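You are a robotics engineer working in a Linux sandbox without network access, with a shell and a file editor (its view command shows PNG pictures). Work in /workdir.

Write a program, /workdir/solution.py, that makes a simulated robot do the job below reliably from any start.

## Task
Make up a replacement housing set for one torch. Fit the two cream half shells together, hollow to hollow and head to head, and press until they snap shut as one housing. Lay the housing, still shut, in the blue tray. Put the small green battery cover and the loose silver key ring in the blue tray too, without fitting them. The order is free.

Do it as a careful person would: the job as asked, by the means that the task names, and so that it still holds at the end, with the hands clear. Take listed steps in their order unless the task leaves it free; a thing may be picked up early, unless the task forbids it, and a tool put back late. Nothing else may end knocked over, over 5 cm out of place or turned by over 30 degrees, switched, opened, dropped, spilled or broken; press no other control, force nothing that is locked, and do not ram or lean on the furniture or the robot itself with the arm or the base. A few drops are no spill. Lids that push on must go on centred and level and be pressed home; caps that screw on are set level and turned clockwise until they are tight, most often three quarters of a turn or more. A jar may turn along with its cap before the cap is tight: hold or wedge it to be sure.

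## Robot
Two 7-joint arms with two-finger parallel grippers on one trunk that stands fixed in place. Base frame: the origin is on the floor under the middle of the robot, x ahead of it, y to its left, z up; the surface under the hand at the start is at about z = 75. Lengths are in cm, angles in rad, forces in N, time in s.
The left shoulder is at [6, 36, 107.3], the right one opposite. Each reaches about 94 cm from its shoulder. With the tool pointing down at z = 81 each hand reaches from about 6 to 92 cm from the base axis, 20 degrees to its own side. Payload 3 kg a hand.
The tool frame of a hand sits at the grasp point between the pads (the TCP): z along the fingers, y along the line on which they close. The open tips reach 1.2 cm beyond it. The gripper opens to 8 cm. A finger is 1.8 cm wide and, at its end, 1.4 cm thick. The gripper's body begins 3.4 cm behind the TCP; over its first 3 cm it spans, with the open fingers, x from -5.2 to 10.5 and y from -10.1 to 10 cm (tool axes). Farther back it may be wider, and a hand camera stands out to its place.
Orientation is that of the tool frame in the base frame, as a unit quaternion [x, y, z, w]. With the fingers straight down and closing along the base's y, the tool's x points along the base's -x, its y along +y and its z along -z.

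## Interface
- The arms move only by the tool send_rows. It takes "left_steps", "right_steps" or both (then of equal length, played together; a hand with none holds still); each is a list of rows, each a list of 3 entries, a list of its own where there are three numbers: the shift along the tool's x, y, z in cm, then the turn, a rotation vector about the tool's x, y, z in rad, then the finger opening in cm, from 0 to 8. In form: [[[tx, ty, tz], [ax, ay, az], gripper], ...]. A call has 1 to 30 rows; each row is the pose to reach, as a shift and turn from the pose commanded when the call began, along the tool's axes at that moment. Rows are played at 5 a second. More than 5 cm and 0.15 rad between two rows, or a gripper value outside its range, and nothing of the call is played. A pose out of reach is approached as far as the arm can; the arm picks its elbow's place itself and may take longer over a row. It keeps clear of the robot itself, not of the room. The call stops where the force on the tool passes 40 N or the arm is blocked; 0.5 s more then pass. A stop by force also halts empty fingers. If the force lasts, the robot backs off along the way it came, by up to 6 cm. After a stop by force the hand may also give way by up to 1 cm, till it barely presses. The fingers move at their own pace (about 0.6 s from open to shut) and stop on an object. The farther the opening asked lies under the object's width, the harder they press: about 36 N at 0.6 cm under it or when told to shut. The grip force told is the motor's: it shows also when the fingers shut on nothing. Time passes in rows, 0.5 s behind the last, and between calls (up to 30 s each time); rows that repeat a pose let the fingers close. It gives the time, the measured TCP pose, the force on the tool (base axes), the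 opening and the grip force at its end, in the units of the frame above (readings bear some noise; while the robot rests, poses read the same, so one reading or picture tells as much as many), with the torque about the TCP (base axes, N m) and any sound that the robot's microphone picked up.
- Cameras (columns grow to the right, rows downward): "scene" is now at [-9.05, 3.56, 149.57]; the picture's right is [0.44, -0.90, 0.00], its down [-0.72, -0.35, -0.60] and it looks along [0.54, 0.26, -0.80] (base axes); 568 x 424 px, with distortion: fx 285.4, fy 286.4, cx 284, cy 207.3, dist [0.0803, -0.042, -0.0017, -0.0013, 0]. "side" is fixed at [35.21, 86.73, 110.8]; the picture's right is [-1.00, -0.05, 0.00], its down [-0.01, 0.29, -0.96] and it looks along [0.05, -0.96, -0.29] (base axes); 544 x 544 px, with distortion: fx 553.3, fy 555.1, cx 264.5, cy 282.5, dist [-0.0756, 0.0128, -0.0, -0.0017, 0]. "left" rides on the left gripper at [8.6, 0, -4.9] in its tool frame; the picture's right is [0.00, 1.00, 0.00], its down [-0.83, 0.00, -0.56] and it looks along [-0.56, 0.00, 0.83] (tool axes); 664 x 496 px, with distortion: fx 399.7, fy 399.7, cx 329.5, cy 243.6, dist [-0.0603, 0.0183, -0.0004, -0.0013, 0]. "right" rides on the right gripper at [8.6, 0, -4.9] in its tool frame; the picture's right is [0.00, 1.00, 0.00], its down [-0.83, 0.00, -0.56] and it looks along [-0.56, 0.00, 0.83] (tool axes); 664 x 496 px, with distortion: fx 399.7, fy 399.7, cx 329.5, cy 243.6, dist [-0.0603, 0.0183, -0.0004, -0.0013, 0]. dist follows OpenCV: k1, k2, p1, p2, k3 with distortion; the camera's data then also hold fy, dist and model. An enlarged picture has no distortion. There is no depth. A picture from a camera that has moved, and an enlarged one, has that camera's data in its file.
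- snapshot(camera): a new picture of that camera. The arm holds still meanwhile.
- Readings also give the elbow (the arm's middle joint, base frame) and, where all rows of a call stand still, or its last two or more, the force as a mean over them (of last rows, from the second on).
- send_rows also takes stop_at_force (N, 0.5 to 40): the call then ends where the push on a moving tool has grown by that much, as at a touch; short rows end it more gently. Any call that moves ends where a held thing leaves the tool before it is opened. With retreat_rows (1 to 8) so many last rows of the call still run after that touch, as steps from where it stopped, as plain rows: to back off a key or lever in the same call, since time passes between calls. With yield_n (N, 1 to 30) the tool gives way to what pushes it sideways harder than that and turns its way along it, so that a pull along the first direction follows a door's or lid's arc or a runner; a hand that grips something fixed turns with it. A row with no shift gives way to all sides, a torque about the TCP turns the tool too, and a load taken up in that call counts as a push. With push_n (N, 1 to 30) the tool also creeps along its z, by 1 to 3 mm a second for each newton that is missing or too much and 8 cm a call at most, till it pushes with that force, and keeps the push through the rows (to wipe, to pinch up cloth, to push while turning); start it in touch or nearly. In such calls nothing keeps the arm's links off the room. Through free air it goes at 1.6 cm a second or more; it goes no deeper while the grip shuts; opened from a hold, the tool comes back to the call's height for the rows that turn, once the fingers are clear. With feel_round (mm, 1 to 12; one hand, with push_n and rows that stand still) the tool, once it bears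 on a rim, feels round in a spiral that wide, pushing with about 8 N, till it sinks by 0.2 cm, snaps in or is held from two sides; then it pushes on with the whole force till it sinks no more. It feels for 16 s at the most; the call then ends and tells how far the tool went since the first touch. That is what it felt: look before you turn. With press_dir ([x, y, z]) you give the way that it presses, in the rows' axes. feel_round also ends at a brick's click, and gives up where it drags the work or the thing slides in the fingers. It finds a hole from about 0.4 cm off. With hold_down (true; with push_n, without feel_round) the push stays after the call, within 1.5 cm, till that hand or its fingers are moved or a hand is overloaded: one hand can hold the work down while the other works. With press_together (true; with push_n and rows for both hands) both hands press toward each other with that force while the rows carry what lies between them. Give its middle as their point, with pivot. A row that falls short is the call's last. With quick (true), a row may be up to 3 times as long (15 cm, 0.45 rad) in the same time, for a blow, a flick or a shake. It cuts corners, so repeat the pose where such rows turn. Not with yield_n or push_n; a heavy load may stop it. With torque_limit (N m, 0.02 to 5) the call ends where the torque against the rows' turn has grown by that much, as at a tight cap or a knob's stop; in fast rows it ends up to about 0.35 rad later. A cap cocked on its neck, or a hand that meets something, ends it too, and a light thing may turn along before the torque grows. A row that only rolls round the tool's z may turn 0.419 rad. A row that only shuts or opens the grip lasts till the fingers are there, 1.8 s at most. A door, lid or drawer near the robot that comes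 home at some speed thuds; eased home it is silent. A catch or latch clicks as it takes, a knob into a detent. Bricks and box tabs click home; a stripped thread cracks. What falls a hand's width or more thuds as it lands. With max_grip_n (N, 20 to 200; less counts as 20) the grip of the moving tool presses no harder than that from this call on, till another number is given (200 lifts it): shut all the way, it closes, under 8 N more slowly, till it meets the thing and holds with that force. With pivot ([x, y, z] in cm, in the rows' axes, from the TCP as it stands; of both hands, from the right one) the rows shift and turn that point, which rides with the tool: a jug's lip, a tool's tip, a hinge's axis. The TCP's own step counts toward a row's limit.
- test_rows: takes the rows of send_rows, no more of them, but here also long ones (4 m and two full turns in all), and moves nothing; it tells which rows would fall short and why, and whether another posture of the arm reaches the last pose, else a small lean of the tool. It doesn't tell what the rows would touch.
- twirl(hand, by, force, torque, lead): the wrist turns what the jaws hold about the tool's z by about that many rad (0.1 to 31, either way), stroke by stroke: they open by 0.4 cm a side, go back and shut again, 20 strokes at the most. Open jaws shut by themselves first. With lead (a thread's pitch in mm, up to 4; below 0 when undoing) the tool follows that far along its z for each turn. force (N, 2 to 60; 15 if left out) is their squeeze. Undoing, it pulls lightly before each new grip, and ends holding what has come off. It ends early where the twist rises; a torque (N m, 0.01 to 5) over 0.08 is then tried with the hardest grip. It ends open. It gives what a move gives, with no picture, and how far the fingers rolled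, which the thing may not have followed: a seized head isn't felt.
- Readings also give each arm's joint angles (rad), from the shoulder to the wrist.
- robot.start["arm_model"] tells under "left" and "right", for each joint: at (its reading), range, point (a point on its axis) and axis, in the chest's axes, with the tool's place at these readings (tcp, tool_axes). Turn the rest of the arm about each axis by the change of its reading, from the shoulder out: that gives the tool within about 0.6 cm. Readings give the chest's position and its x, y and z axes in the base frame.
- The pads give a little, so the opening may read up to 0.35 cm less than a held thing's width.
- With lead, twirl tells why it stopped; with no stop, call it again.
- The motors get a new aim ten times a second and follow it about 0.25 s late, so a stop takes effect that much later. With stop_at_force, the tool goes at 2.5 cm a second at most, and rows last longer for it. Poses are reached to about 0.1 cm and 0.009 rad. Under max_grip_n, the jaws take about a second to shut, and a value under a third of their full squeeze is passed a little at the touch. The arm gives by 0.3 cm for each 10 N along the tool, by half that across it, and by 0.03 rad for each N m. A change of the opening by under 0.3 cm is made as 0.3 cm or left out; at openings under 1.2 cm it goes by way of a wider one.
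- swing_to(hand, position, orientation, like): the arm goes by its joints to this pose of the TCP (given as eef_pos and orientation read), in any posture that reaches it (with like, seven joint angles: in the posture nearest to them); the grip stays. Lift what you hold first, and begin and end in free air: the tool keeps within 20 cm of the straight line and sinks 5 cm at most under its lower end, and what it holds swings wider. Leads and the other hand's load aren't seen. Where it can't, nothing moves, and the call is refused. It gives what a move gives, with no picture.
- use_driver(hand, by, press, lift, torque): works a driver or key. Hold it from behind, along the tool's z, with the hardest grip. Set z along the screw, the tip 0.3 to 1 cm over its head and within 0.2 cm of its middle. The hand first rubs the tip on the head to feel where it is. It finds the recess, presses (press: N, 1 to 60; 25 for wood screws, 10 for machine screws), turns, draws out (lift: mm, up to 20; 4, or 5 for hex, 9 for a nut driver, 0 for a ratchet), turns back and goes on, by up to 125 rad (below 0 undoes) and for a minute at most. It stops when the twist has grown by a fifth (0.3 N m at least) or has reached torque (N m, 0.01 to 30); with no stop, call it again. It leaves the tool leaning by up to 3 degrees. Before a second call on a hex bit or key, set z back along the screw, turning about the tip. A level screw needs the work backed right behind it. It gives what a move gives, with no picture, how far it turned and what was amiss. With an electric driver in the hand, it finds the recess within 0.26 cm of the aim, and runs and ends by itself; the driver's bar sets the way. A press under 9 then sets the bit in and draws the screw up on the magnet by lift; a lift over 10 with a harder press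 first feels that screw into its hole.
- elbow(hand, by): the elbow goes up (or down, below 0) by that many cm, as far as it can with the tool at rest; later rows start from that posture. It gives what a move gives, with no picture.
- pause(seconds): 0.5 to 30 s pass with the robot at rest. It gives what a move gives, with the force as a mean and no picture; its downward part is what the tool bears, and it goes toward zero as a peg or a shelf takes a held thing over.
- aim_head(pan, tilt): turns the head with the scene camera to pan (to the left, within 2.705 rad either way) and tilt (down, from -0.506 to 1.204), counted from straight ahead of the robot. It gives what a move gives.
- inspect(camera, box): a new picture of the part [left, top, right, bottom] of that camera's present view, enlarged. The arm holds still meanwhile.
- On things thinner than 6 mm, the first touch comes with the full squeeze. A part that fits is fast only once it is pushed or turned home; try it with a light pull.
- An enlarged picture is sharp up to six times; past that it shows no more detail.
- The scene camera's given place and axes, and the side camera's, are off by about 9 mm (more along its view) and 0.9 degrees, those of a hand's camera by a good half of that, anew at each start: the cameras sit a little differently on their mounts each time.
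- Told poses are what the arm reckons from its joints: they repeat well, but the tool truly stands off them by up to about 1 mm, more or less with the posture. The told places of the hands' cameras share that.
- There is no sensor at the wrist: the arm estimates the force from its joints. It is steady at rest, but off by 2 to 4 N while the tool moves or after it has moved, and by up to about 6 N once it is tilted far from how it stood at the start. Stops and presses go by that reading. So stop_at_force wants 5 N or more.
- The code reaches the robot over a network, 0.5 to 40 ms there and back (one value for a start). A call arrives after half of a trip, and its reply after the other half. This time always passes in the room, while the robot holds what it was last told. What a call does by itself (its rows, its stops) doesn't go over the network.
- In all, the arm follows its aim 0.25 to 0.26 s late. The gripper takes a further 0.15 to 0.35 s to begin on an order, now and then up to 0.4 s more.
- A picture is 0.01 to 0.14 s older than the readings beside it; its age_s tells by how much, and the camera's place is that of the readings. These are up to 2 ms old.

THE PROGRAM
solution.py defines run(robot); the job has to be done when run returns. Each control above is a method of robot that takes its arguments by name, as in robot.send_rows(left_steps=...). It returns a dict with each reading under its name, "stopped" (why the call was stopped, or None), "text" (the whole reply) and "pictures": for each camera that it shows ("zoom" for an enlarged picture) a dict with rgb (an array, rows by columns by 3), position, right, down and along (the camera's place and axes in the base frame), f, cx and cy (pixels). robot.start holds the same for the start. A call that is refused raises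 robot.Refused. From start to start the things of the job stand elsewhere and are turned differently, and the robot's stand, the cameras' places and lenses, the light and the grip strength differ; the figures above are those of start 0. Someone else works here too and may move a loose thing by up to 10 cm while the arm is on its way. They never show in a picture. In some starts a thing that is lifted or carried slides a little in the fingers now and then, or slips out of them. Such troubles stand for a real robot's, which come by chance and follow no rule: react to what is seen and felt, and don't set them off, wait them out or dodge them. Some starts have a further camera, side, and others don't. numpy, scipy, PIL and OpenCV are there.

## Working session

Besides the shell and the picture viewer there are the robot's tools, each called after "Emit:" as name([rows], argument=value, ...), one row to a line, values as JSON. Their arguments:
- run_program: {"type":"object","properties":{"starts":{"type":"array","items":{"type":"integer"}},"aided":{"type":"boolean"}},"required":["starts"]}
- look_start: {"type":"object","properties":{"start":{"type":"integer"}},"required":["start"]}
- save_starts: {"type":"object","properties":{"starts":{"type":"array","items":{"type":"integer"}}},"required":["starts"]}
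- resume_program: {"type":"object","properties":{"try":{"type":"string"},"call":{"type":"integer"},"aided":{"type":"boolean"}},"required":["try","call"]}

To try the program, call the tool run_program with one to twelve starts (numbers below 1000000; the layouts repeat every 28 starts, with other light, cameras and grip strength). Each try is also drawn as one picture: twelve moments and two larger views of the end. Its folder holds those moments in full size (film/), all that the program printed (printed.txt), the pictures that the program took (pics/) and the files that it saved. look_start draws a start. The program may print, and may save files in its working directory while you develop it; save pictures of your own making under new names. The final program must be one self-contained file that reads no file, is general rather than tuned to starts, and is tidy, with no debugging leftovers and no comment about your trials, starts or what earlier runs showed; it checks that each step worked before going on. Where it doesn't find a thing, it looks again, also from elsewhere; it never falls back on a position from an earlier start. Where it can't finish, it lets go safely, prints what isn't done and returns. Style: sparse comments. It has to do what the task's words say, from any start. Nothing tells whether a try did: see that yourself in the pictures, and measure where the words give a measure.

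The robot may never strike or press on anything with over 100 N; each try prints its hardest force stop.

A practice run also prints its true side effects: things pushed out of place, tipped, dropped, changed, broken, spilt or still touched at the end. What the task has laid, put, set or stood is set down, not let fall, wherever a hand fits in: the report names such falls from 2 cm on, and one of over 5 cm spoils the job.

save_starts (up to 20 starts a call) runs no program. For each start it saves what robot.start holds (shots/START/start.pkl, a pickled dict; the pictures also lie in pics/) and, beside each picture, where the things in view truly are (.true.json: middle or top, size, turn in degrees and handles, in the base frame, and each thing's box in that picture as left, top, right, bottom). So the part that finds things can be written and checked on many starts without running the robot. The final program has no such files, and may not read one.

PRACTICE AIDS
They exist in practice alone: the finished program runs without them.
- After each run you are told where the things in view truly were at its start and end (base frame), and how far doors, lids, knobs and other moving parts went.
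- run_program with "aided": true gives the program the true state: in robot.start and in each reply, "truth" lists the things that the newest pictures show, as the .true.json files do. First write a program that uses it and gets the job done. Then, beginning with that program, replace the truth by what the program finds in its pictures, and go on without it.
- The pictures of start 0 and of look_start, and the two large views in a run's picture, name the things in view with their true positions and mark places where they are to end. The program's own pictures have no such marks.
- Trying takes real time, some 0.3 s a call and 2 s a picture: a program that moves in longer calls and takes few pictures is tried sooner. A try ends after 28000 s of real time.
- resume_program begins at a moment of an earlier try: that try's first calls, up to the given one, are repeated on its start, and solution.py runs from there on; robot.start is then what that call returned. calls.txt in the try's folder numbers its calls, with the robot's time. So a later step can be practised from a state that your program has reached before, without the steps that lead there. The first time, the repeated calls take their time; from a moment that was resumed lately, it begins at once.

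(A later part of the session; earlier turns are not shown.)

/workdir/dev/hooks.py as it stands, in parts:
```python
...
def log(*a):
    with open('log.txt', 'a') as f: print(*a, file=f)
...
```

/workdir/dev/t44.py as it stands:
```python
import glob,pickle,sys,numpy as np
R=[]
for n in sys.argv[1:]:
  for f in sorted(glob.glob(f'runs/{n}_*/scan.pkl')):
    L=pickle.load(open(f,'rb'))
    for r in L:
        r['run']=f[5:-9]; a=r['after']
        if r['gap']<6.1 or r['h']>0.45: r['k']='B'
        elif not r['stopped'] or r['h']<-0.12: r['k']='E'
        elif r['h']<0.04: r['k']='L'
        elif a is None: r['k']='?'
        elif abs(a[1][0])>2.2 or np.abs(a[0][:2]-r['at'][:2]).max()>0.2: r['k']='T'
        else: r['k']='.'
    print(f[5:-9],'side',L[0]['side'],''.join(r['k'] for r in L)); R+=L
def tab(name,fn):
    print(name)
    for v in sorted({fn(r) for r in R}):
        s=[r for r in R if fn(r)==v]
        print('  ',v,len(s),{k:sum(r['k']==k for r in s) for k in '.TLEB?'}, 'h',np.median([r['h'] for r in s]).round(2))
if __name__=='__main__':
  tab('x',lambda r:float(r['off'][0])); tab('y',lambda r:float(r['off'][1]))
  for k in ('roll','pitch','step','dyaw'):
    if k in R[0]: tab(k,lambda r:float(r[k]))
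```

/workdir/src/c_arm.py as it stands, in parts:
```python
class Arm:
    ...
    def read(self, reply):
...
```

Emit:
run_program(starts=[208,211,260,223,16,18,219,118])

```text
start 208: the program ran to its end; ended at 221 s after 137 calls; force stops 0; side effects: battery cover was let fall 4 cm into its place; picture: runs/072_start208/film.png
truly, at the start (base frame, cm): lower shell middle [32.6, -16.2, 75.7], turned -26.0 degrees; blue parts tray top [44.5, 15.5, 75.3], turned 7.0 degrees; battery cover middle [55.8, -19.3, 75.2], turned 28.0 degrees; blue parts tray middle [44.5, 15.5, 77.0], turned 7.0 degrees; key ring middle [58.9, -32.0, 75.1], turned 80.0 degrees; press lever middle [63.9, 26.2, 100.2], turned to -0.0 degrees (shut 0.0, open 100.0); press ram middle [69.0, 22.0, 91.0], slid to -0.0 (shut 0.0, open 5.2); torch button middle [63.0, 36.2, 76.4], slid to -0.0 (shut 0.0, open 0.1); mating upper half middle [47.8, -3.0, 75.7], turned 90.0 degrees; screw jar middle [56.0, 41.0, 78.0], turned 90.0 degrees; torch middle [64.0, 37.0, 76.2], turned 159.0 degrees; light module middle [68.1, -27.0, 75.5], turned -96.0 degrees; torch middle [67.8, -45.2, 76.2], turned 64.0 degrees; steel parts dish middle [40.0, 47.0, 76.7], turned 90.0 degrees; light module middle [68.4, -21.1, 75.7], turned -131.0 degrees; light module middle [72.0, -30.9, 75.5], turned -80.0 degrees
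truly, at the end (base frame, cm): lower shell middle [41.0, 17.2, 76.1], turned 98.0 degrees; blue parts tray top [44.5, 15.5, 75.3], turned 7.0 degrees; battery cover middle [49.7, 11.9, 75.6], turned 105.0 degrees; blue parts tray middle [44.5, 15.5, 77.0], turned 7.0 degrees; key ring middle [43.9, 10.4, 75.5], turned 114.0 degrees; mating upper half middle [40.5, 17.1, 77.2], turned 98.0 degrees; press lever middle [63.9, 26.2, 100.2], turned to -0.0 degrees (shut 0.0, open 100.0); press ram middle [69.0, 22.0, 91.0], slid to -0.0 (shut 0.0, open 5.2); screw jar middle [56.0, 41.0, 78.0], turned 90.0 degrees; torch button middle [63.0, 36.2, 76.4], slid to -0.0 (shut 0.0, open 0.1); torch middle [64.0, 37.0, 76.2], turned 159.0 degrees; steel parts dish middle [40.0, 47.0, 76.7], turned 90.0 degrees; pliers middle [39.9, 58.8, 75.8], turned 180.0 degrees; tester power slider middle [80.3, 39.9, 81.7], slid to 0.0 (shut 0.0, open 1.0); light tester middle [86.0, 37.0, 78.1], turned 90.0 degrees
truly, parts that move: press lever turns from 0 (shut) to 100 (open) degrees: -0 at the start, -0 to -0 on the way, -0 at the end; press ram slides from 0 (shut) to 52 (open) mm: -0 at the start, -0 to -0 on the way, -0 at the end; torch button slides from 0 (shut) to 1 (open) mm: -0 at the start, -0 to -0 on the way, -0 at the end; module switch slides from 0 (shut) to 0 (open) mm: -0 at the start, -0 to -0 on the way, -0 at the end; tester power slider slides from 0 (shut) to 10 (open) mm: 0 at the start, 0 to 0 on the way, 0 at the end
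Trying again: stopped in row 9 (right hand): the held thing left the tool; the commanded pose is now the measured one
Trying again: stopped in row 13 (right hand): the held thing left the tool; the commanded pose is now the measured one

start 211: the program ran to its end; ended at 253 s after 149 calls; force stops 0; side effects: none; picture: runs/072_start211/film.png
truly, at the start (base frame, cm): lower shell middle [29.9, -20.2, 75.7], turned -25.0 degrees; blue parts tray top [36.7, 17.4, 75.3], turned 143.0 degrees; battery cover middle [60.3, -17.3, 75.2], turned 18.0 degrees; blue parts tray middle [36.7, 17.4, 77.0], turned 143.0 degrees; key ring middle [60.3, -21.5, 75.1], turned -27.0 degrees; press lever middle [63.9, 26.2, 100.2], turned to -0.0 degrees (shut 0.0, open 100.0); press ram middle [69.0, 22.0, 91.0], slid to -0.0 (shut 0.0, open 5.2); mating upper half middle [47.8, -3.0, 75.7], turned 90.0 degrees; torch button middle [63.0, 36.3, 76.4], slid to -0.0 (shut 0.0, open 0.1); light module middle [68.1, -26.9, 75.5], turned -96.0 degrees; torch middle [64.0, 37.0, 76.2], turned 159.0 degrees; torch middle [67.8, -45.2, 76.2], turned 64.0 degrees; screw jar middle [56.0, 41.0, 78.0], turned 90.0 degrees; light module middle [72.0, -30.9, 75.5], turned -80.0 degrees; light module middle [68.4, -21.1, 75.7], turned -131.0 degrees; light module middle [72.3, -25.5, 75.7], turned 59.0 degrees
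truly, at the end (base frame, cm): lower shell middle [38.3, 13.9, 76.1], turned 54.0 degrees; blue parts tray top [36.7, 17.5, 75.3], turned 143.0 degrees; battery cover middle [36.6, 20.3, 75.6], turned 137.0 degrees; blue parts tray middle [36.7, 17.5, 77.0], turned 143.0 degrees; key ring middle [33.5, 16.2, 75.5], turned 21.0 degrees; mating upper half middle [38.0, 14.1, 77.2], turned 54.0 degrees; press lever middle [63.9, 26.2, 100.2], turned to -0.0 degrees (shut 0.0, open 100.0); press ram middle [69.0, 22.0, 91.0], slid to -0.0 (shut 0.0, open 5.2); screw jar middle [56.0, 41.0, 78.0], turned 90.0 degrees; steel parts dish middle [40.0, 47.0, 76.7], turned 90.0 degrees; torch button middle [63.0, 36.3, 76.4], slid to -0.0 (shut 0.0, open 0.1); torch middle [64.0, 37.0, 76.2], turned 159.0 degrees; pliers middle [39.9, 58.8, 75.8], turned -180.0 degrees
truly, parts that move: press lever turns from 0 (shut) to 100 (open) degrees: -0 at the start, -0 to -0 on the way, -0 at the end; press ram slides from 0 (shut) to 52 (open) mm: -0 at the start, -0 to -0 on the way, -0 at the end; torch button slides from 0 (shut) to 1 (open) mm: -0 at the start, -0 to -0 on the way, -0 at the end; module switch slides from 0 (shut) to 0 (open) mm: -0 at the start, -0 to -0 on the way, -0 at the end
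Trying again: stopped in row 6 (right hand): the held thing left the tool; the commanded pose is now the measured one

start 260: the program ran to its end; ended at 277 s after 171 calls; force stops 0; side effects: none; picture: runs/072_start260/film.png
truly, at the start (base frame, cm): lower shell middle [34.9, -20.2, 75.7], turned 59.0 degrees; blue parts tray top [40.5, 24.1, 75.3], turned 76.0 degrees; battery cover middle [64.9, -10.0, 75.2], turned -140.0 degrees; blue parts tray middle [40.5, 24.1, 77.0], turned 76.0 degrees; key ring middle [64.0, -23.2, 75.1], turned 138.0 degrees; press lever middle [68.9, 21.2, 100.2], turned to -0.0 degrees (shut 0.0, open 100.0); press ram middle [74.0, 17.0, 91.0], slid to -0.0 (shut 0.0, open 5.2); screw jar middle [61.0, 36.0, 78.0], turned 90.0 degrees; torch button middle [68.0, 31.2, 76.4], slid to -0.0 (shut 0.0, open 0.1); light module middle [73.4, -26.1, 75.7], turned -131.0 degrees; torch middle [69.0, 32.0, 76.2], turned 159.0 degrees; steel parts dish middle [45.0, 42.0, 76.7], turned 90.0 degrees; light module middle [73.1, -32.0, 75.5], turned -96.0 degrees; light module middle [76.6, -27.7, 75.7], turned -106.0 degrees; light module middle [77.3, -30.5, 75.7], turned 59.0 degrees; light module middle [77.0, -35.9, 75.5], turned -80.0 degrees
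truly, at the end (base frame, cm): lower shell middle [43.7, 27.7, 76.1], turned 165.0 degrees; blue parts tray top [40.7, 24.2, 75.3], turned 76.0 degrees; battery cover middle [42.1, 21.9, 75.6], turned -105.0 degrees; blue parts tray middle [40.7, 24.2, 77.0], turned 76.0 degrees; key ring middle [38.4, 22.8, 75.5], turned -3.0 degrees; mating upper half middle [43.6, 27.2, 77.2], turned 165.0 degrees; steel parts dish middle [45.0, 42.0, 76.7], turned 90.0 degrees; screw jar middle [61.0, 36.0, 78.0], turned 90.0 degrees; press lever middle [68.9, 21.2, 100.2], turned to -0.0 degrees (shut 0.0, open 100.0); torch button middle [68.0, 31.2, 76.4], slid to -0.0 (shut 0.0, open 0.1); torch middle [69.0, 32.0, 76.2], turned 159.0 degrees; press ram middle [74.0, 17.0, 91.0], slid to -0.0 (shut 0.0, open 5.2); pliers middle [44.9, 53.8, 75.8], turned 180.0 degrees; kitchen scale middle [71.0, 49.0, 75.9], turned 90.0 degrees
truly, parts that move: press lever turns from 0 (shut) to 100 (open) degrees: -0 at the start, -0 to -0 on the way, -0 at the end; press ram slides from 0 (shut) to 52 (open) mm: -0 at the start, -0 to -0 on the way, -0 at the end; torch button slides from 0 (shut) to 1 (open) mm: -0 at the start, -0 to -0 on the way, -0 at the end; tester power slider slides from 0 (shut) to 10 (open) mm: 0 at the start, 0 to 0 on the way, 0 at the end; module switch slides from 0 (shut) to 0 (open) mm: -0 at the start, -0 to -0 on the way, -0 at the end
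Trying again: stopped in row 14 (right hand): the held thing left the tool; the commanded pose is now the measured one
Trying again: the housing is not held
Trying again: stopped in row 4 (right hand): the held thing left the tool; the commanded pose is now the measured one
Trying again: stopped in row 17 (right hand): the held thing left the tool; the commanded pose is now the measured one

start 223: the program ran to its end; ended at 286 s after 172 calls; force stops 0; side effects: none; picture: runs/072_start223/film.png
truly, at the start (base frame, cm): lower shell middle [34.1, -19.3, 75.7], turned -72.0 degrees; blue parts tray top [51.7, 25.1, 75.3], turned 7.0 degrees; battery cover middle [64.0, -1.9, 75.2], turned 43.0 degrees; blue parts tray middle [51.7, 25.1, 77.0], turned 7.0 degrees; key ring middle [57.9, -28.6, 75.1], turned -125.0 degrees; press lever middle [68.9, 31.2, 100.2], turned to -0.0 degrees (shut 0.0, open 100.0); press ram middle [74.0, 27.0, 91.0], slid to -0.0 (shut 0.0, open 5.2); torch button middle [68.0, 41.3, 76.4], slid to -0.0 (shut 0.0, open 0.1); screw jar middle [61.0, 46.0, 78.0], turned 90.0 degrees; torch middle [69.0, 42.0, 76.2], turned 159.0 degrees; mating upper half middle [52.8, 2.0, 75.7], turned 90.0 degrees; light module middle [73.1, -21.9, 75.5], turned -96.0 degrees; steel parts dish middle [45.0, 52.0, 76.7], turned 90.0 degrees; light module middle [73.4, -16.1, 75.7], turned -131.0 degrees; light module middle [77.3, -20.5, 75.7], turned 59.0 degrees; light module middle [77.0, -25.9, 75.5], turned -80.0 degrees
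truly, at the end (base frame, cm): lower shell middle [48.7, 22.8, 76.1], turned -83.0 degrees; blue parts tray top [51.7, 25.2, 75.3], turned 7.0 degrees; battery cover middle [48.2, 28.9, 75.6], turned 96.0 degrees; blue parts tray middle [51.7, 25.2, 77.0], turned 7.0 degrees; key ring middle [53.6, 26.2, 75.7], turned -157.0 degrees; mating upper half middle [49.2, 22.8, 77.2], turned -83.0 degrees; press lever middle [68.9, 31.2, 100.2], turned to -0.0 degrees (shut 0.0, open 100.0); press ram middle [74.0, 27.0, 91.0], slid to -0.0 (shut 0.0, open 5.2); screw jar middle [61.0, 46.0, 78.0], turned 90.0 degrees; torch button middle [68.0, 41.3, 76.4], slid to -0.0 (shut 0.0, open 0.1); torch middle [69.0, 42.0, 76.2], turned 159.0 degrees; steel parts dish middle [45.0, 52.0, 76.7], turned 90.0 degrees; light tester middle [91.0, 42.0, 78.1], turned 90.0 degrees; pliers middle [44.9, 63.8, 75.8], turned -180.0 degrees; kitchen scale middle [71.0, 59.0, 75.9], turned 90.0 degrees
truly, parts that move: press lever turns from 0 (shut) to 100 (open) degrees: -0 at the start, -0 to -0 on the way, -0 at the end; press ram slides from 0 (shut) to 52 (open) mm: -0 at the start, -0 to -0 on the way, -0 at the end; torch button slides from 0 (shut) to 1 (open) mm: -0 at the start, -0 to -0 on the way, -0 at the end; module switch slides from 0 (shut) to 0 (open) mm: -0 at the start, -0 to -0 on the way, -0 at the end
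Trying again: the lower is not seen where it lay
Trying again: stopped in row 4 (right hand): the held thing left the tool; the commanded pose is now the measured one
Trying again: stopped in row 12 (right hand): the held thing left the tool; the commanded pose is now the measured one

start 16: the program ran to its end; ended at 203 s after 121 calls; force stops 0; side effects: none; picture: runs/072_start16/film.png
truly, at the start (base frame, cm): lower shell middle [36.0, -7.9, 75.7], turned 86.0 degrees; blue parts tray top [49.8, 13.6, 75.3], turned 179.0 degrees; battery cover middle [59.2, -6.3, 75.2], turned -76.0 degrees; blue parts tray middle [49.8, 13.6, 77.0], turned 179.0 degrees; key ring middle [67.2, -17.3, 75.1], turned 137.0 degrees; press lever middle [68.9, 21.2, 100.2], turned to -0.0 degrees (shut 0.0, open 100.0); press ram middle [74.0, 17.0, 91.0], slid to -0.0 (shut 0.0, open 5.2); screw jar middle [61.0, 36.0, 78.0], turned 90.0 degrees; light module middle [73.4, -26.1, 75.7], turned -131.0 degrees; mating upper half middle [52.8, -8.0, 75.7], turned 90.0 degrees; light module middle [73.1, -31.9, 75.5], turned -96.0 degrees; torch button middle [68.0, 31.3, 76.4], slid to -0.0 (shut 0.0, open 0.1); light module middle [76.6, -27.7, 75.7], turned -106.0 degrees; torch middle [69.0, 32.0, 76.2], turned 159.0 degrees; light module middle [77.3, -30.5, 75.7], turned 59.0 degrees; light module middle [77.0, -35.9, 75.5], turned -80.0 degrees
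truly, at the end (base frame, cm): lower shell middle [48.0, 15.6, 76.1], turned -90.0 degrees; blue parts tray top [50.1, 13.6, 75.3], turned 180.0 degrees; battery cover middle [51.3, 8.9, 75.6], turned -92.0 degrees; blue parts tray middle [50.1, 13.6, 77.0], turned 180.0 degrees; key ring middle [53.1, 15.6, 75.5], turned 53.0 degrees; mating upper half middle [48.5, 15.7, 77.2], turned -90.0 degrees; press lever middle [68.9, 21.2, 100.2], turned to -0.0 degrees (shut 0.0, open 100.0); press ram middle [74.0, 17.0, 91.0], slid to -0.0 (shut 0.0, open 5.2); screw jar middle [61.0, 36.0, 78.0], turned 90.0 degrees; torch button middle [68.0, 31.3, 76.4], slid to -0.0 (shut 0.0, open 0.1); torch middle [69.0, 32.0, 76.2], turned 159.0 degrees; steel parts dish middle [45.0, 42.0, 76.7], turned 90.0 degrees; pliers middle [44.9, 53.8, 75.8], turned -180.0 degrees; tester power slider middle [85.3, 34.9, 81.7], slid to 0.0 (shut 0.0, open 1.0); light tester middle [91.0, 32.0, 78.1], turned 90.0 degrees; kitchen scale middle [71.0, 49.0, 75.9], turned 90.0 degrees
truly, parts that move: press lever turns from 0 (shut) to 100 (open) degrees: -0 at the start, -0 to -0 on the way, -0 at the end; press ram slides from 0 (shut) to 52 (open) mm: -0 at the start, -0 to -0 on the way, -0 at the end; torch button slides from 0 (shut) to 1 (open) mm: -0 at the start, -0 to -0 on the way, -0 at the end; tester power slider slides from 0 (shut) to 10 (open) mm: 0 at the start, 0 to 0 on the way, 0 at the end

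start 18: the program ran to its end; ended at 245 s after 141 calls; force stops 0; side effects: none; picture: runs/072_start18/film.png
truly, at the start (base frame, cm): lower shell middle [45.4, 1.8, 75.7], turned 71.0 degrees; blue parts tray top [39.3, 24.8, 75.3], turned 109.0 degrees; battery cover middle [60.2, -14.1, 75.2], turned 172.0 degrees; blue parts tray middle [39.3, 24.8, 77.0], turned 109.0 degrees; key ring middle [65.2, -27.0, 75.1], turned 121.0 degrees; press lever middle [68.9, 26.2, 100.2], turned to -0.0 degrees (shut 0.0, open 100.0); press ram middle [74.0, 22.0, 91.0], slid to -0.0 (shut 0.0, open 5.2); light module middle [73.1, -26.9, 75.5], turned -96.0 degrees; screw jar middle [61.0, 41.0, 78.0], turned 90.0 degrees; light module middle [73.4, -21.1, 75.7], turned -131.0 degrees; torch button middle [68.0, 36.3, 76.4], slid to -0.0 (shut 0.0, open 0.1); light module middle [77.0, -30.9, 75.5], turned -80.0 degrees; light module middle [77.3, -25.5, 75.7], turned 59.0 degrees; mating upper half middle [52.8, -3.0, 75.7], turned 90.0 degrees; light module middle [76.6, -22.7, 75.7], turned -106.0 degrees; torch middle [69.0, 37.0, 76.2], turned 159.0 degrees
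truly, at the end (base frame, cm): lower shell middle [39.5, 27.5, 76.1], turned -160.0 degrees; blue parts tray top [39.4, 24.9, 75.3], turned 109.0 degrees; battery cover middle [44.1, 23.7, 75.6], turned -71.0 degrees; blue parts tray middle [39.4, 24.9, 77.0], turned 109.0 degrees; key ring middle [38.7, 21.3, 75.5], turned 1.0 degrees; mating upper half middle [39.7, 27.1, 77.2], turned -160.0 degrees; steel parts dish middle [45.0, 47.0, 76.7], turned 90.0 degrees; screw jar middle [61.0, 41.0, 78.0], turned 90.0 degrees; press lever middle [68.9, 26.2, 100.2], turned to -0.0 degrees (shut 0.0, open 100.0); torch button middle [68.0, 36.3, 76.4], slid to -0.0 (shut 0.0, open 0.1); press ram middle [74.0, 22.0, 91.0], slid to -0.0 (shut 0.0, open 5.2); torch middle [69.0, 37.0, 76.2], turned 159.0 degrees; pliers middle [44.9, 58.8, 75.8], turned -180.0 degrees
truly, parts that move: press lever turns from 0 (shut) to 100 (open) degrees: -0 at the start, -0 to -0 on the way, -0 at the end; press ram slides from 0 (shut) to 52 (open) mm: -0 at the start, -0 to -0 on the way, -0 at the end; torch button slides from 0 (shut) to 1 (open) mm: -0 at the start, -0 to -0 on the way, -0 at the end; module switch slides from 0 (shut) to 0 (open) mm: -0 at the start, -0 to -0 on the way, -0 at the end
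Trying again: stopped in row 10 (right hand): the held thing left the tool; the commanded pose is now the measured one
Trying again: stopped in row 25 (right hand): the held thing left the tool; the commanded pose is now the measured one

start 219: the program ran to its end; ended at 178 s after 105 calls; force stops 0; side effects: none; picture: runs/072_start219/film.png
truly, at the start (base frame, cm): lower shell middle [35.3, -3.7, 75.7], turned -126.0 degrees; blue parts tray top [40.0, 19.5, 75.3], turned -16.0 degrees; battery cover middle [52.7, -3.9, 75.2], turned -26.0 degrees; blue parts tray middle [40.0, 19.5, 77.0], turned -16.0 degrees; key ring middle [54.3, -27.3, 75.1], turned 108.0 degrees; press lever middle [63.9, 26.2, 100.2], turned to -0.0 degrees (shut 0.0, open 100.0); press ram middle [69.0, 22.0, 91.0], slid to -0.0 (shut 0.0, open 5.2); light module middle [68.1, -26.9, 75.5], turned -96.0 degrees; light module middle [72.0, -30.9, 75.5], turned -80.0 degrees; light module middle [72.3, -25.5, 75.7], turned 59.0 degrees; light module middle [68.4, -21.1, 75.7], turned -131.0 degrees; light module middle [71.6, -22.7, 75.7], turned -106.0 degrees; torch middle [67.8, -45.2, 76.2], turned 64.0 degrees; light module middle [76.5, -27.5, 75.7], turned -95.0 degrees; light module middle [77.7, -35.7, 75.7], turned -17.0 degrees; mating upper half middle [47.8, -3.0, 75.7], turned 90.0 degrees
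truly, at the end (base frame, cm): lower shell middle [43.4, 18.5, 76.1], turned -106.0 degrees; blue parts tray top [40.0, 19.5, 75.3], turned -16.0 degrees; battery cover middle [36.1, 16.5, 75.6], turned -17.0 degrees; blue parts tray middle [40.0, 19.5, 77.0], turned -16.0 degrees; key ring middle [37.9, 23.1, 75.5], turned -177.0 degrees; mating upper half middle [43.8, 18.3, 77.2], turned -106.0 degrees; press lever middle [63.9, 26.2, 100.2], turned to -0.0 degrees (shut 0.0, open 100.0); press ram middle [69.0, 22.0, 91.0], slid to -0.0 (shut 0.0, open 5.2); screw jar middle [56.0, 41.0, 78.0], turned 90.0 degrees; steel parts dish middle [40.0, 47.0, 76.7], turned 90.0 degrees; torch button middle [63.0, 36.3, 76.4], slid to -0.0 (shut 0.0, open 0.1); torch middle [64.0, 37.0, 76.2], turned 159.0 degrees; pliers middle [39.9, 58.8, 75.8], turned -180.0 degrees
truly, parts that move: press lever turns from 0 (shut) to 100 (open) degrees: -0 at the start, -0 to -0 on the way, -0 at the end; press ram slides from 0 (shut) to 52 (open) mm: -0 at the start, -0 to -0 on the way, -0 at the end; torch button slides from 0 (shut) to 1 (open) mm: -0 at the start, -0 to -0 on the way, -0 at the end; module switch slides from 0 (shut) to 0 (open) mm: -0 at the start, -0 to -0 on the way, -0 at the end

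start 118: the program ran to its end; ended at 216 s after 136 calls; force stops 0; side effects: none; picture: runs/072_start118/film.png
truly, at the start (base frame, cm): lower shell middle [41.9, -12.2, 75.7], turned 126.0 degrees; blue parts tray top [42.4, 28.4, 75.3], turned 98.0 degrees; battery cover middle [66.5, -7.4, 75.2], turned -137.0 degrees; blue parts tray middle [42.4, 28.4, 77.0], turned 98.0 degrees; key ring middle [61.3, -15.6, 75.1], turned 24.0 degrees; press lever middle [68.9, 26.2, 100.2], turned to -0.0 degrees (shut 0.0, open 100.0); press ram middle [74.0, 22.0, 91.0], slid to -0.0 (shut 0.0, open 5.2); mating upper half middle [52.8, -3.0, 75.7], turned 90.0 degrees; torch button middle [68.0, 36.3, 76.4], slid to -0.0 (shut 0.0, open 0.1); screw jar middle [61.0, 41.0, 78.0], turned 90.0 degrees; light module middle [73.4, -21.1, 75.7], turned -131.0 degrees; torch middle [69.0, 37.0, 76.2], turned 159.0 degrees; light module middle [73.1, -26.9, 75.5], turned -96.0 degrees; light module middle [76.6, -22.7, 75.7], turned -106.0 degrees; light module middle [77.3, -25.5, 75.7], turned 59.0 degrees; tester power slider middle [85.3, 39.9, 81.7], slid to 0.0 (shut 0.0, open 1.0)
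truly, at the end (base frame, cm): lower shell middle [43.6, 25.3, 76.1], turned -171.0 degrees; blue parts tray top [42.4, 28.5, 75.3], turned 98.0 degrees; battery cover middle [42.9, 31.8, 75.6], turned -82.0 degrees; blue parts tray middle [42.4, 28.5, 77.0], turned 98.0 degrees; key ring middle [38.0, 29.8, 75.7], turned 130.0 degrees; mating upper half middle [43.7, 24.8, 77.2], turned -171.0 degrees; steel parts dish middle [45.0, 47.0, 76.7], turned 90.0 degrees; screw jar middle [61.0, 41.0, 78.0], turned 90.0 degrees; press lever middle [68.9, 26.2, 100.2], turned to -0.0 degrees (shut 0.0, open 100.0); torch button middle [68.0, 36.3, 76.4], slid to -0.0 (shut 0.0, open 0.1); torch middle [69.0, 37.0, 76.2], turned 159.0 degrees; press ram middle [74.0, 22.0, 91.0], slid to -0.0 (shut 0.0, open 5.2); pliers middle [44.9, 58.8, 75.8], turned -180.0 degrees; kitchen scale middle [71.0, 54.0, 75.9], turned 90.0 degrees
truly, parts that move: press lever turns from 0 (shut) to 100 (open) degrees: -0 at the start, -0 to -0 on the way, -0 at the end; press ram slides from 0 (shut) to 52 (open) mm: -0 at the start, -0 to -0 on the way, -0 at the end; torch button slides from 0 (shut) to 1 (open) mm: -0 at the start, -0 to -0 on the way, -0 at the end; tester power slider slides from 0 (shut) to 10 (open) mm: 0 at the start, 0 to 0 on the way, 0 at the end; module switch slides from 0 (shut) to 0 (open) mm: -0 at the start, -0 to -0 on the way, -0 at the end
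Trying again: stopped in row 2 (right hand): the held thing left the tool; the commanded pose is now the measured one
Trying again: stopped in row 4 (right hand): the held thing left the tool; the commanded pose is now the measured one
```

```bash
cd /workdir && for r in runs/072_*; do echo "== $r $(grep -c '^pick lower' $r/log.txt) seats"; grep -E '^   (touch|[0-9]+) ' $r/log.txt | sed 's/the force.*//; s/  */ /g' | awk '{printf "%s ", $0} /snap/{print ""}' | sed -E 's/\] \[[^]]*\]/]/g' | cut -c1-260; done; grep -B6 -A4 "housing is not held" runs/072_start260/log.txt | cut -c1-150;  grep -B4 -A6 "lower is not seen" runs/072_start223/log.txt | cut -c1-150
```

```text
== runs/072_start118 0 seats
 touch [0.04 0.02 0.15] 6.26   10 [0.08 0.04 0.11] 6.26   13 [0.07 0.03 0.1 ] 6.21   16 [0.13 0.05 0.1 ] 6.21   19 [0.11 0.06 0.08] 6.21   22 [ 0.09 0.05 -0.02] 6.21 heard: snap  
== runs/072_start16 1 seats
 touch [ 0.02 -0.01 0.14] 6.23   10 [ 0.03 -0.01 0.11] 6.23   13 [ 0.05 -0. 0.11] 6.19   16 [ 0.02 -0. 0.09] 6.19   19 [0.02 0.02 0.08] 6.19   22 [ 0.01 0.02 -0.01] 6.19 heard: snap  
== runs/072_start18 0 seats
 touch [-0.02 0.01 0.13] 6.25   10 [-0.01 0. 0.11] 6.25   13 [0.01 0.04 0.1 ] 6.22   16 [0. 0.04 0.1 ] 6.22   19 [0.02 0.01 0.01] 6.22 heard: snap  
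== runs/072_start208 1 seats
 touch [0.02 0. 0.11] 6.26   10 [0.03 0. 0.05] 6.26   13 [-0.06 -0.02 0.03] 6.22   16 [-0.06 -0.04 -0.06] 6.22 heard: snap  
== runs/072_start211 1 seats
 touch [-0. 0.01 0.13] 6.26 :   10 [ 0.04 -0.08 0.06] 6.26   13 [ 0.07 -0.02 0.06] 6.23   16 [ 0.04 -0.04 -0.05] 6.23 heard: snap  
== runs/072_start219 0 seats
 touch [0.02 0.01 0.12] 6.26   10 [0.05 0.03 0.1 ] 6.26   13 [0.04 0.04 0.09] 6.22   16 [0.05 0.02 0.09] 6.22   19 [ 0.03 0.01 -0.03] 6.22 heard: snap  
== runs/072_start223 1 seats
 touch [0.02 0.03 0.11] 6.25 :   10 [ 0.01 -0. 0.09] 6.24   13 [0.02 0.04 0.08] 6.22   16 [0.02 0.03 0.07] 6.22   19 [ 0.03 -0.02 -0.02] 6.22 heard: snap  
== runs/072_start260 1 seats
 touch [ 0. -0. 0.16] 6.26   10 [0.05 0.04 0.09] 6.26   13 [-0.03 -0.04 -0.07] 6.22   touch [-0.01 -0.05 0.14] 6.17 :   10 [0.07 0.06 0.14] 6.17   13 [0.02 0.07 1.53] 2.26 heard: snap  
lower lower [ 40.217 -20.458  76.226] [147.5  -2.5  -3.1] 1.0 None
  in hand 6.19 [-0.01   0.012 -0.073] [-0.6 -2.   0.9] 1.0
   touch [-0.01 -0.05  0.14] [0.8 0.7 0.3] 6.17  : the force on the tool changed by as mu
   10 [0.07 0.06 0.14] [-0.8 -0.9 10.3] 6.17  
   13 [0.02 0.07 1.53] [-0.3  3.  19.1] 2.26 heard: snap 
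   eased [ 0.04 -0.02  1.65] [ 1.2  1.1 12. ] 2.19 heard: snap 
TROUBLE the housing is not held 78 [ 40.31 -20.56  79.3 ]
UNTANGLE [-0.941, -0.077, 1.44, 2.829, 0.38, 0.271, -0.878]
housing [ 40.961 -22.076  76.255] [148.9  -0.6 -19.9] 1.0 None
pick housing [ 40.967 -22.086  76.257] [149.2  -1.1 -23.8] 0 1 None
 grip [-0.004 -0.017  0.73 ] [ 0.9  0.  -0.6] 6.27 93
fit upper [53.031  1.949 75.015] [90.2 -0.   0. ] 0.99 None
     upper False False 0.53
     lower True True 0.98
fit lower [ 34.216 -19.319  76.228] [-71.8  -2.5  -3.3] 0.98 None
TROUBLE the lower is not seen where it lay 35 [ 34.03 -19.37  79.43]
     upper False False 1.0
fit upper [53.042  1.935 75.014] [90.2 -0.   0. ] 1.0 None
     upper False False 0.52
     lower True True 0.98
fit lower [ 37.808 -24.16   76.229] [-70.7  -2.6  -3.2] 0.98 None
     upper False False 0.3
```

```bash
cd /workdir && cat > dev/t47.py <<'EOF'
import sys,io,contextlib; sys.argv=['', '070','071']
with contextlib.redirect_stdout(io.StringIO()): exec(open('dev/t44.py').read().split("if __name__")[0])
z=np.array([r['held'][2] for r in R]); print('held z pct',np.percentile(z,[1,10,50,90,99]).round(2))
for i,r in enumerate(R):
    if r['k'] in 'B': print(r['k'],r['run'],r['held'].round(2),'prev gaps',[R[j]['gap'] for j in range(i-3,i)],[R[j]['k'] for j in range(i-3,i)],[R[j]['held'][2].round(2) for j in range(i-3,i)])
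import re
print('regular runs: in hand -> outcome')
rows=[]
for f in sorted(glob.glob('runs/0[2-7]*/log.txt')):
    if f[5:8] in ('070','071'): continue
    L=open(f).read().splitlines()
    for i,l in enumerate(L):
        m=re.match(r'  in hand ([\d.]+) \[([^\]]*)\] \[([^\]]*)\]',l)
        if not m: continue
        t=np.array(m[2].split(),float); e=np.array(m[3].split(),float)
        st=[]
        for k in L[i+1:]:
            mm=re.match(r'   (touch|\d+|more) \[([^\]]*)\] \[([^\]]*)\] ([\d.]+)',k)
            if not mm: break
            st.append((mm[1],float(mm[2].split()[2]),float(mm[4]),'snap' in k))
        if st: rows.append((round(t[2]+3.2*np.radians(e[1]),2),f[5:-8],m[1],t[2],e[1:],st[0][1],st[-1]))
rows.sort(key=lambda r:r[0])
for r in rows[:14]+rows[-5:]: print(*r)
print(len(rows),np.percentile([r[0] for r in rows],[10,25,50,75,90]))
EOF
python3 dev/t47.py; grep -vE '^     (upper|lower)' runs/072_start260/log.txt | sed -n 8,32p | cut -c1-130
```

```text
held z pct [1.24 1.28 1.32 1.36 1.44]
B 070_start6 [0.08 0.08 1.29] prev gaps [6.24, 6.24, 6.24] ['.', '.', '?'] [np.float64(1.31), np.float64(1.32), np.float64(1.33)]
B 071_start12 [-0.12  0.08  1.31] prev gaps [6.25, 6.25, 6.25] ['.', '?', '.'] [np.float64(1.28), np.float64(1.29), np.float64(1.31)]
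B 071_start23 [-0.02  0.14  1.34] prev gaps [6.26, 6.26, 6.26] ['T', '.', '.'] [np.float64(1.36), np.float64(1.34), np.float64(1.34)]
B 071_start6 [ 0.21 -0.01  1.31] prev gaps [6.24, 6.24, 6.24] ['.', '.', 'T'] [np.float64(1.28), np.float64(1.3), np.float64(1.29)]
regular runs: in hand -> outcome
-0.18 072_start260 6.19 -0.073 [-2.   0.9] 0.14 ('13', 1.53, 2.26, True)
-0.1 036_start108 6.26 -0.092 [-0.1 -0.5] 0.16 ('20', -0.07, 6.22, True)
-0.08 030_start10 6.24 -0.069 [-0.2 -0.1] 1.71 ('touch', 1.71, 2.77, False)
-0.07 035_start18 6.25 -0.072 [-0.   0.6] -0.29 ('touch', -0.29, 6.25, False)
-0.06 030_start10 6.24 -0.06 [-0.   0.8] 0.05 ('20', -0.07, 6.22, True)
-0.06 035_start18 6.25 -0.06 [0.  0.6] 0.09 ('20', -0.07, 6.22, True)
-0.05 042_start205 6.27 -0.054 [0. 0.] 0.08 ('24', -0.06, 6.23, True)
-0.05 049_start221 6.23 -0.042 [-0.2  0. ] 0.11 ('22', -0.02, 6.19, True)
-0.05 072_start223 6.25 -0.042 [-0.1  0.6] 0.11 ('19', -0.02, 6.22, True)
-0.04 042_start208 6.26 -0.034 [-0.1  0.6] 0.16 ('20', -0.2, 6.22, True)
-0.04 049_start220 6.24 -0.06 [ 0.3 -0.4] 0.08 ('13', -0.01, 6.19, True)
-0.03 030_start5 6.23 -0.037 [ 0.2 -0.1] 0.13 ('16', 0.0, 6.2, True)
-0.03 036_start114 6.27 -0.023 [-0.1  0.3] 0.1 ('20', -0.03, 6.24, True)
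-0.02 023_start2 6.24 -0.033 [ 0.3 -0.2] 0.13 ('16', -0.01, 6.24, True)
0.05 052_start251 6.24 0.049 [ 0.  -0.1] 0.14 ('16', 0.02, 6.21, True)
0.06 049_start214 6.26 0.035 [0.4 0. ] 0.16 ('19', 0.02, 6.21, True)
0.07 035_start16 6.26 0.054 [0.3 1. ] -0.08 ('more', -0.22, 6.23, False)
0.11 049_start219 6.2 0.315 [-3.6  2.2] 0.1 ('19', -0.03, 6.17, True)
0.31 036_start118 6.26 0.296 [0.2 4.6] 0.19 ('30', -0.14, 6.24, True)
96 [-0.04 -0.02 -0.    0.02  0.04]
fit lower [ 34.968 -20.143  76.232] [59.8 -2.5 -3.3] 1.0 None
pick lower [ 34.984 -20.121  76.225] [60.2 -2.5 -3.1] 0 1 None
 grip [0.011 0.001 0.53 ] [1.1 0.7 0.8] 6.26 34
TROUBLE stopped in row 14 (right hand): the held thing left the tool; the commanded pose is now the measured one 36 [ 41.81 -20.78
fit upper [52.943 -7.871 75.031] [90.1  0.  -0. ] 0.99 None
fit lower [ 40.468 -20.583  76.232] [143.1  -2.5  -3.3] 1.0 None
pick upper [52.956 -7.884 75.029] [90.  0.  0.] 0 1 None
 touch [0.044 0.024 0.03 ] [ 0.5 -0.4  0.4]
 grip [ 0.034 -0.006  0.12 ] [ 1.2 -1.3  0.6] 6.26 52
lower lower [ 40.492 -20.598  76.234] [143.2  -2.5  -3.2] 1.0 None
  in hand 6.26 [ 0.023 -0.063 -0.003] [-0.3  0.  -0.2] 0.97
   touch [ 0.   -0.    0.16] [ 0.2  0.8 -0.6] 6.26   the force on the tool changed by as muc
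   10 [0.05 0.04 0.09] [ 0.8  0.8 11.8] 6.26  
   13 [-0.03 -0.04 -0.07] [ 0.1  0.4 10. ] 6.22  
   eased [-0.06 -0.04  0.04] [ 1.1  1.5 -0.6] 6.26  
lower lower [ 40.217 -20.458  76.226] [147.5  -2.5  -3.1] 1.0 None
  in hand 6.19 [-0.01   0.012 -0.073] [-0.6 -2.   0.9] 1.0
   touch [-0.01 -0.05  0.14] [0.8 0.7 0.3] 6.17  : the force on the tool changed by as mu
   10 [0.07 0.06 0.14] [-0.8 -0.9 10.3] 6.17  
   13 [0.02 0.07 1.53] [-0.3  3.  19.1] 2.26 heard: snap 
   eased [ 0.04 -0.02  1.65] [ 1.2  1.1 12. ] 2.19 heard: snap 
TROUBLE the housing is not held 78 [ 40.31 -20.56  79.3 ]
UNTANGLE [-0.941, -0.077, 1.44, 2.829, 0.38, 0.271, -0.878]
housing [ 40.961 -22.076  76.255] [148.9  -0.6 -19.9] 1.0 None
pick housing [ 40.967 -22.086  76.257] [149.2  -1.1 -23.8] 0 1 None
```

```bash
cd /workdir && ls && ls src dev && wc -l src/* && cat dev/final.py dev/mk.sh
```

```text
__pycache__
dev
pics
runs
shots
solution.py
src
start0
dev:
base.py
build.py
e1.py
e10.py
e2.py
e3.py
e4.py
e5.py
e6.py
e7.py
e9.py
ed.py
final.py
final_v3.py
final_v4.py
heaps.pkl
hooks.py
lay.py
lib.py
m.png
m2.png
m3.png
mk.sh
mont.py
r.npy
rev.py
ringfeat.pkl
runs.py
s1.py
s10.py
s11.py
s2.py
s3.py
s4.py
s5.py
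s6.py
s7.py
s8.py
s9.py
sheet.py
shell.py
src_v1
src_v2
src_v3
src_v4
src_v5
src_v6
sum.py
t1.py
t10.py
t11.py
t12.py
t13.py
t14.py
t15.py
t16.py
t17.py
t18.py
t19.py
t2.py
t20.py
t21.py
t22.py
t23.py
t24.py
t25.py
t26.py
t27.py
t28.py
t29.py
t3.py
t30.py
t31.py
t32.py
t33.py
t34.py
t35.py
t36.py
t4.py
t40.py
t41.py
t42.py
t43.py
t44.py
t45.py
t46.py
t47.py
t5.py
t6.py
t7.py
t8.py
t9.py
vis.py
x_p2.py
x_p3.py
x_p4.py
x_p4.tmpl
x_p5.py
x_press.py
x_press.tmpl
x_replay.py
x_scan.py
xp.sh
xq.sh

src:
a_model.py
b_geom.py
c_arm.py
d_find.py
e_job.py
  104 src/a_model.py
  298 src/b_geom.py
  128 src/c_arm.py
  235 src/d_find.py
  778 src/e_job.py
 1543 total
import glob, re
s = ''.join(open(f).read() for f in sorted(glob.glob('src/[a-e]_*.py')))
s = ''.join(l for l in s.splitlines(True) if not re.match(r'\s*(log|say)\(', l))
for old, new in [('wrap_robot(robot)', 'robot'),
                 ('self.arm.mount, self.top, count =', 'self.arm.mount, self.top ='),
                 ('    x, count = guess, 0\n', '    x = guess\n'),
                 ('        count = np.sum(abs(misfit(x)[:-7]) < 0.05) // 2\n', ''),
                 ('return x[:6], x[6], count', 'return x[:6], x[6]'),
                 ("        self.force = np.array(reply[self.name + '_force'], float)\n", ''),
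                 (' agree, and the number of matches."""', ' agree."""')]:
    assert s.count(old) == 1, old
    s = s.replace(old, new)
s = re.sub(r'\n+(\n(def|class) )', r'\n\n\1', s)
open('solution.py', 'w').write(s)
cd /workdir; cat src/[a-e]_*.py dev/hooks.py "$@" > solution.py; python3 -m py_compile solution.py
```

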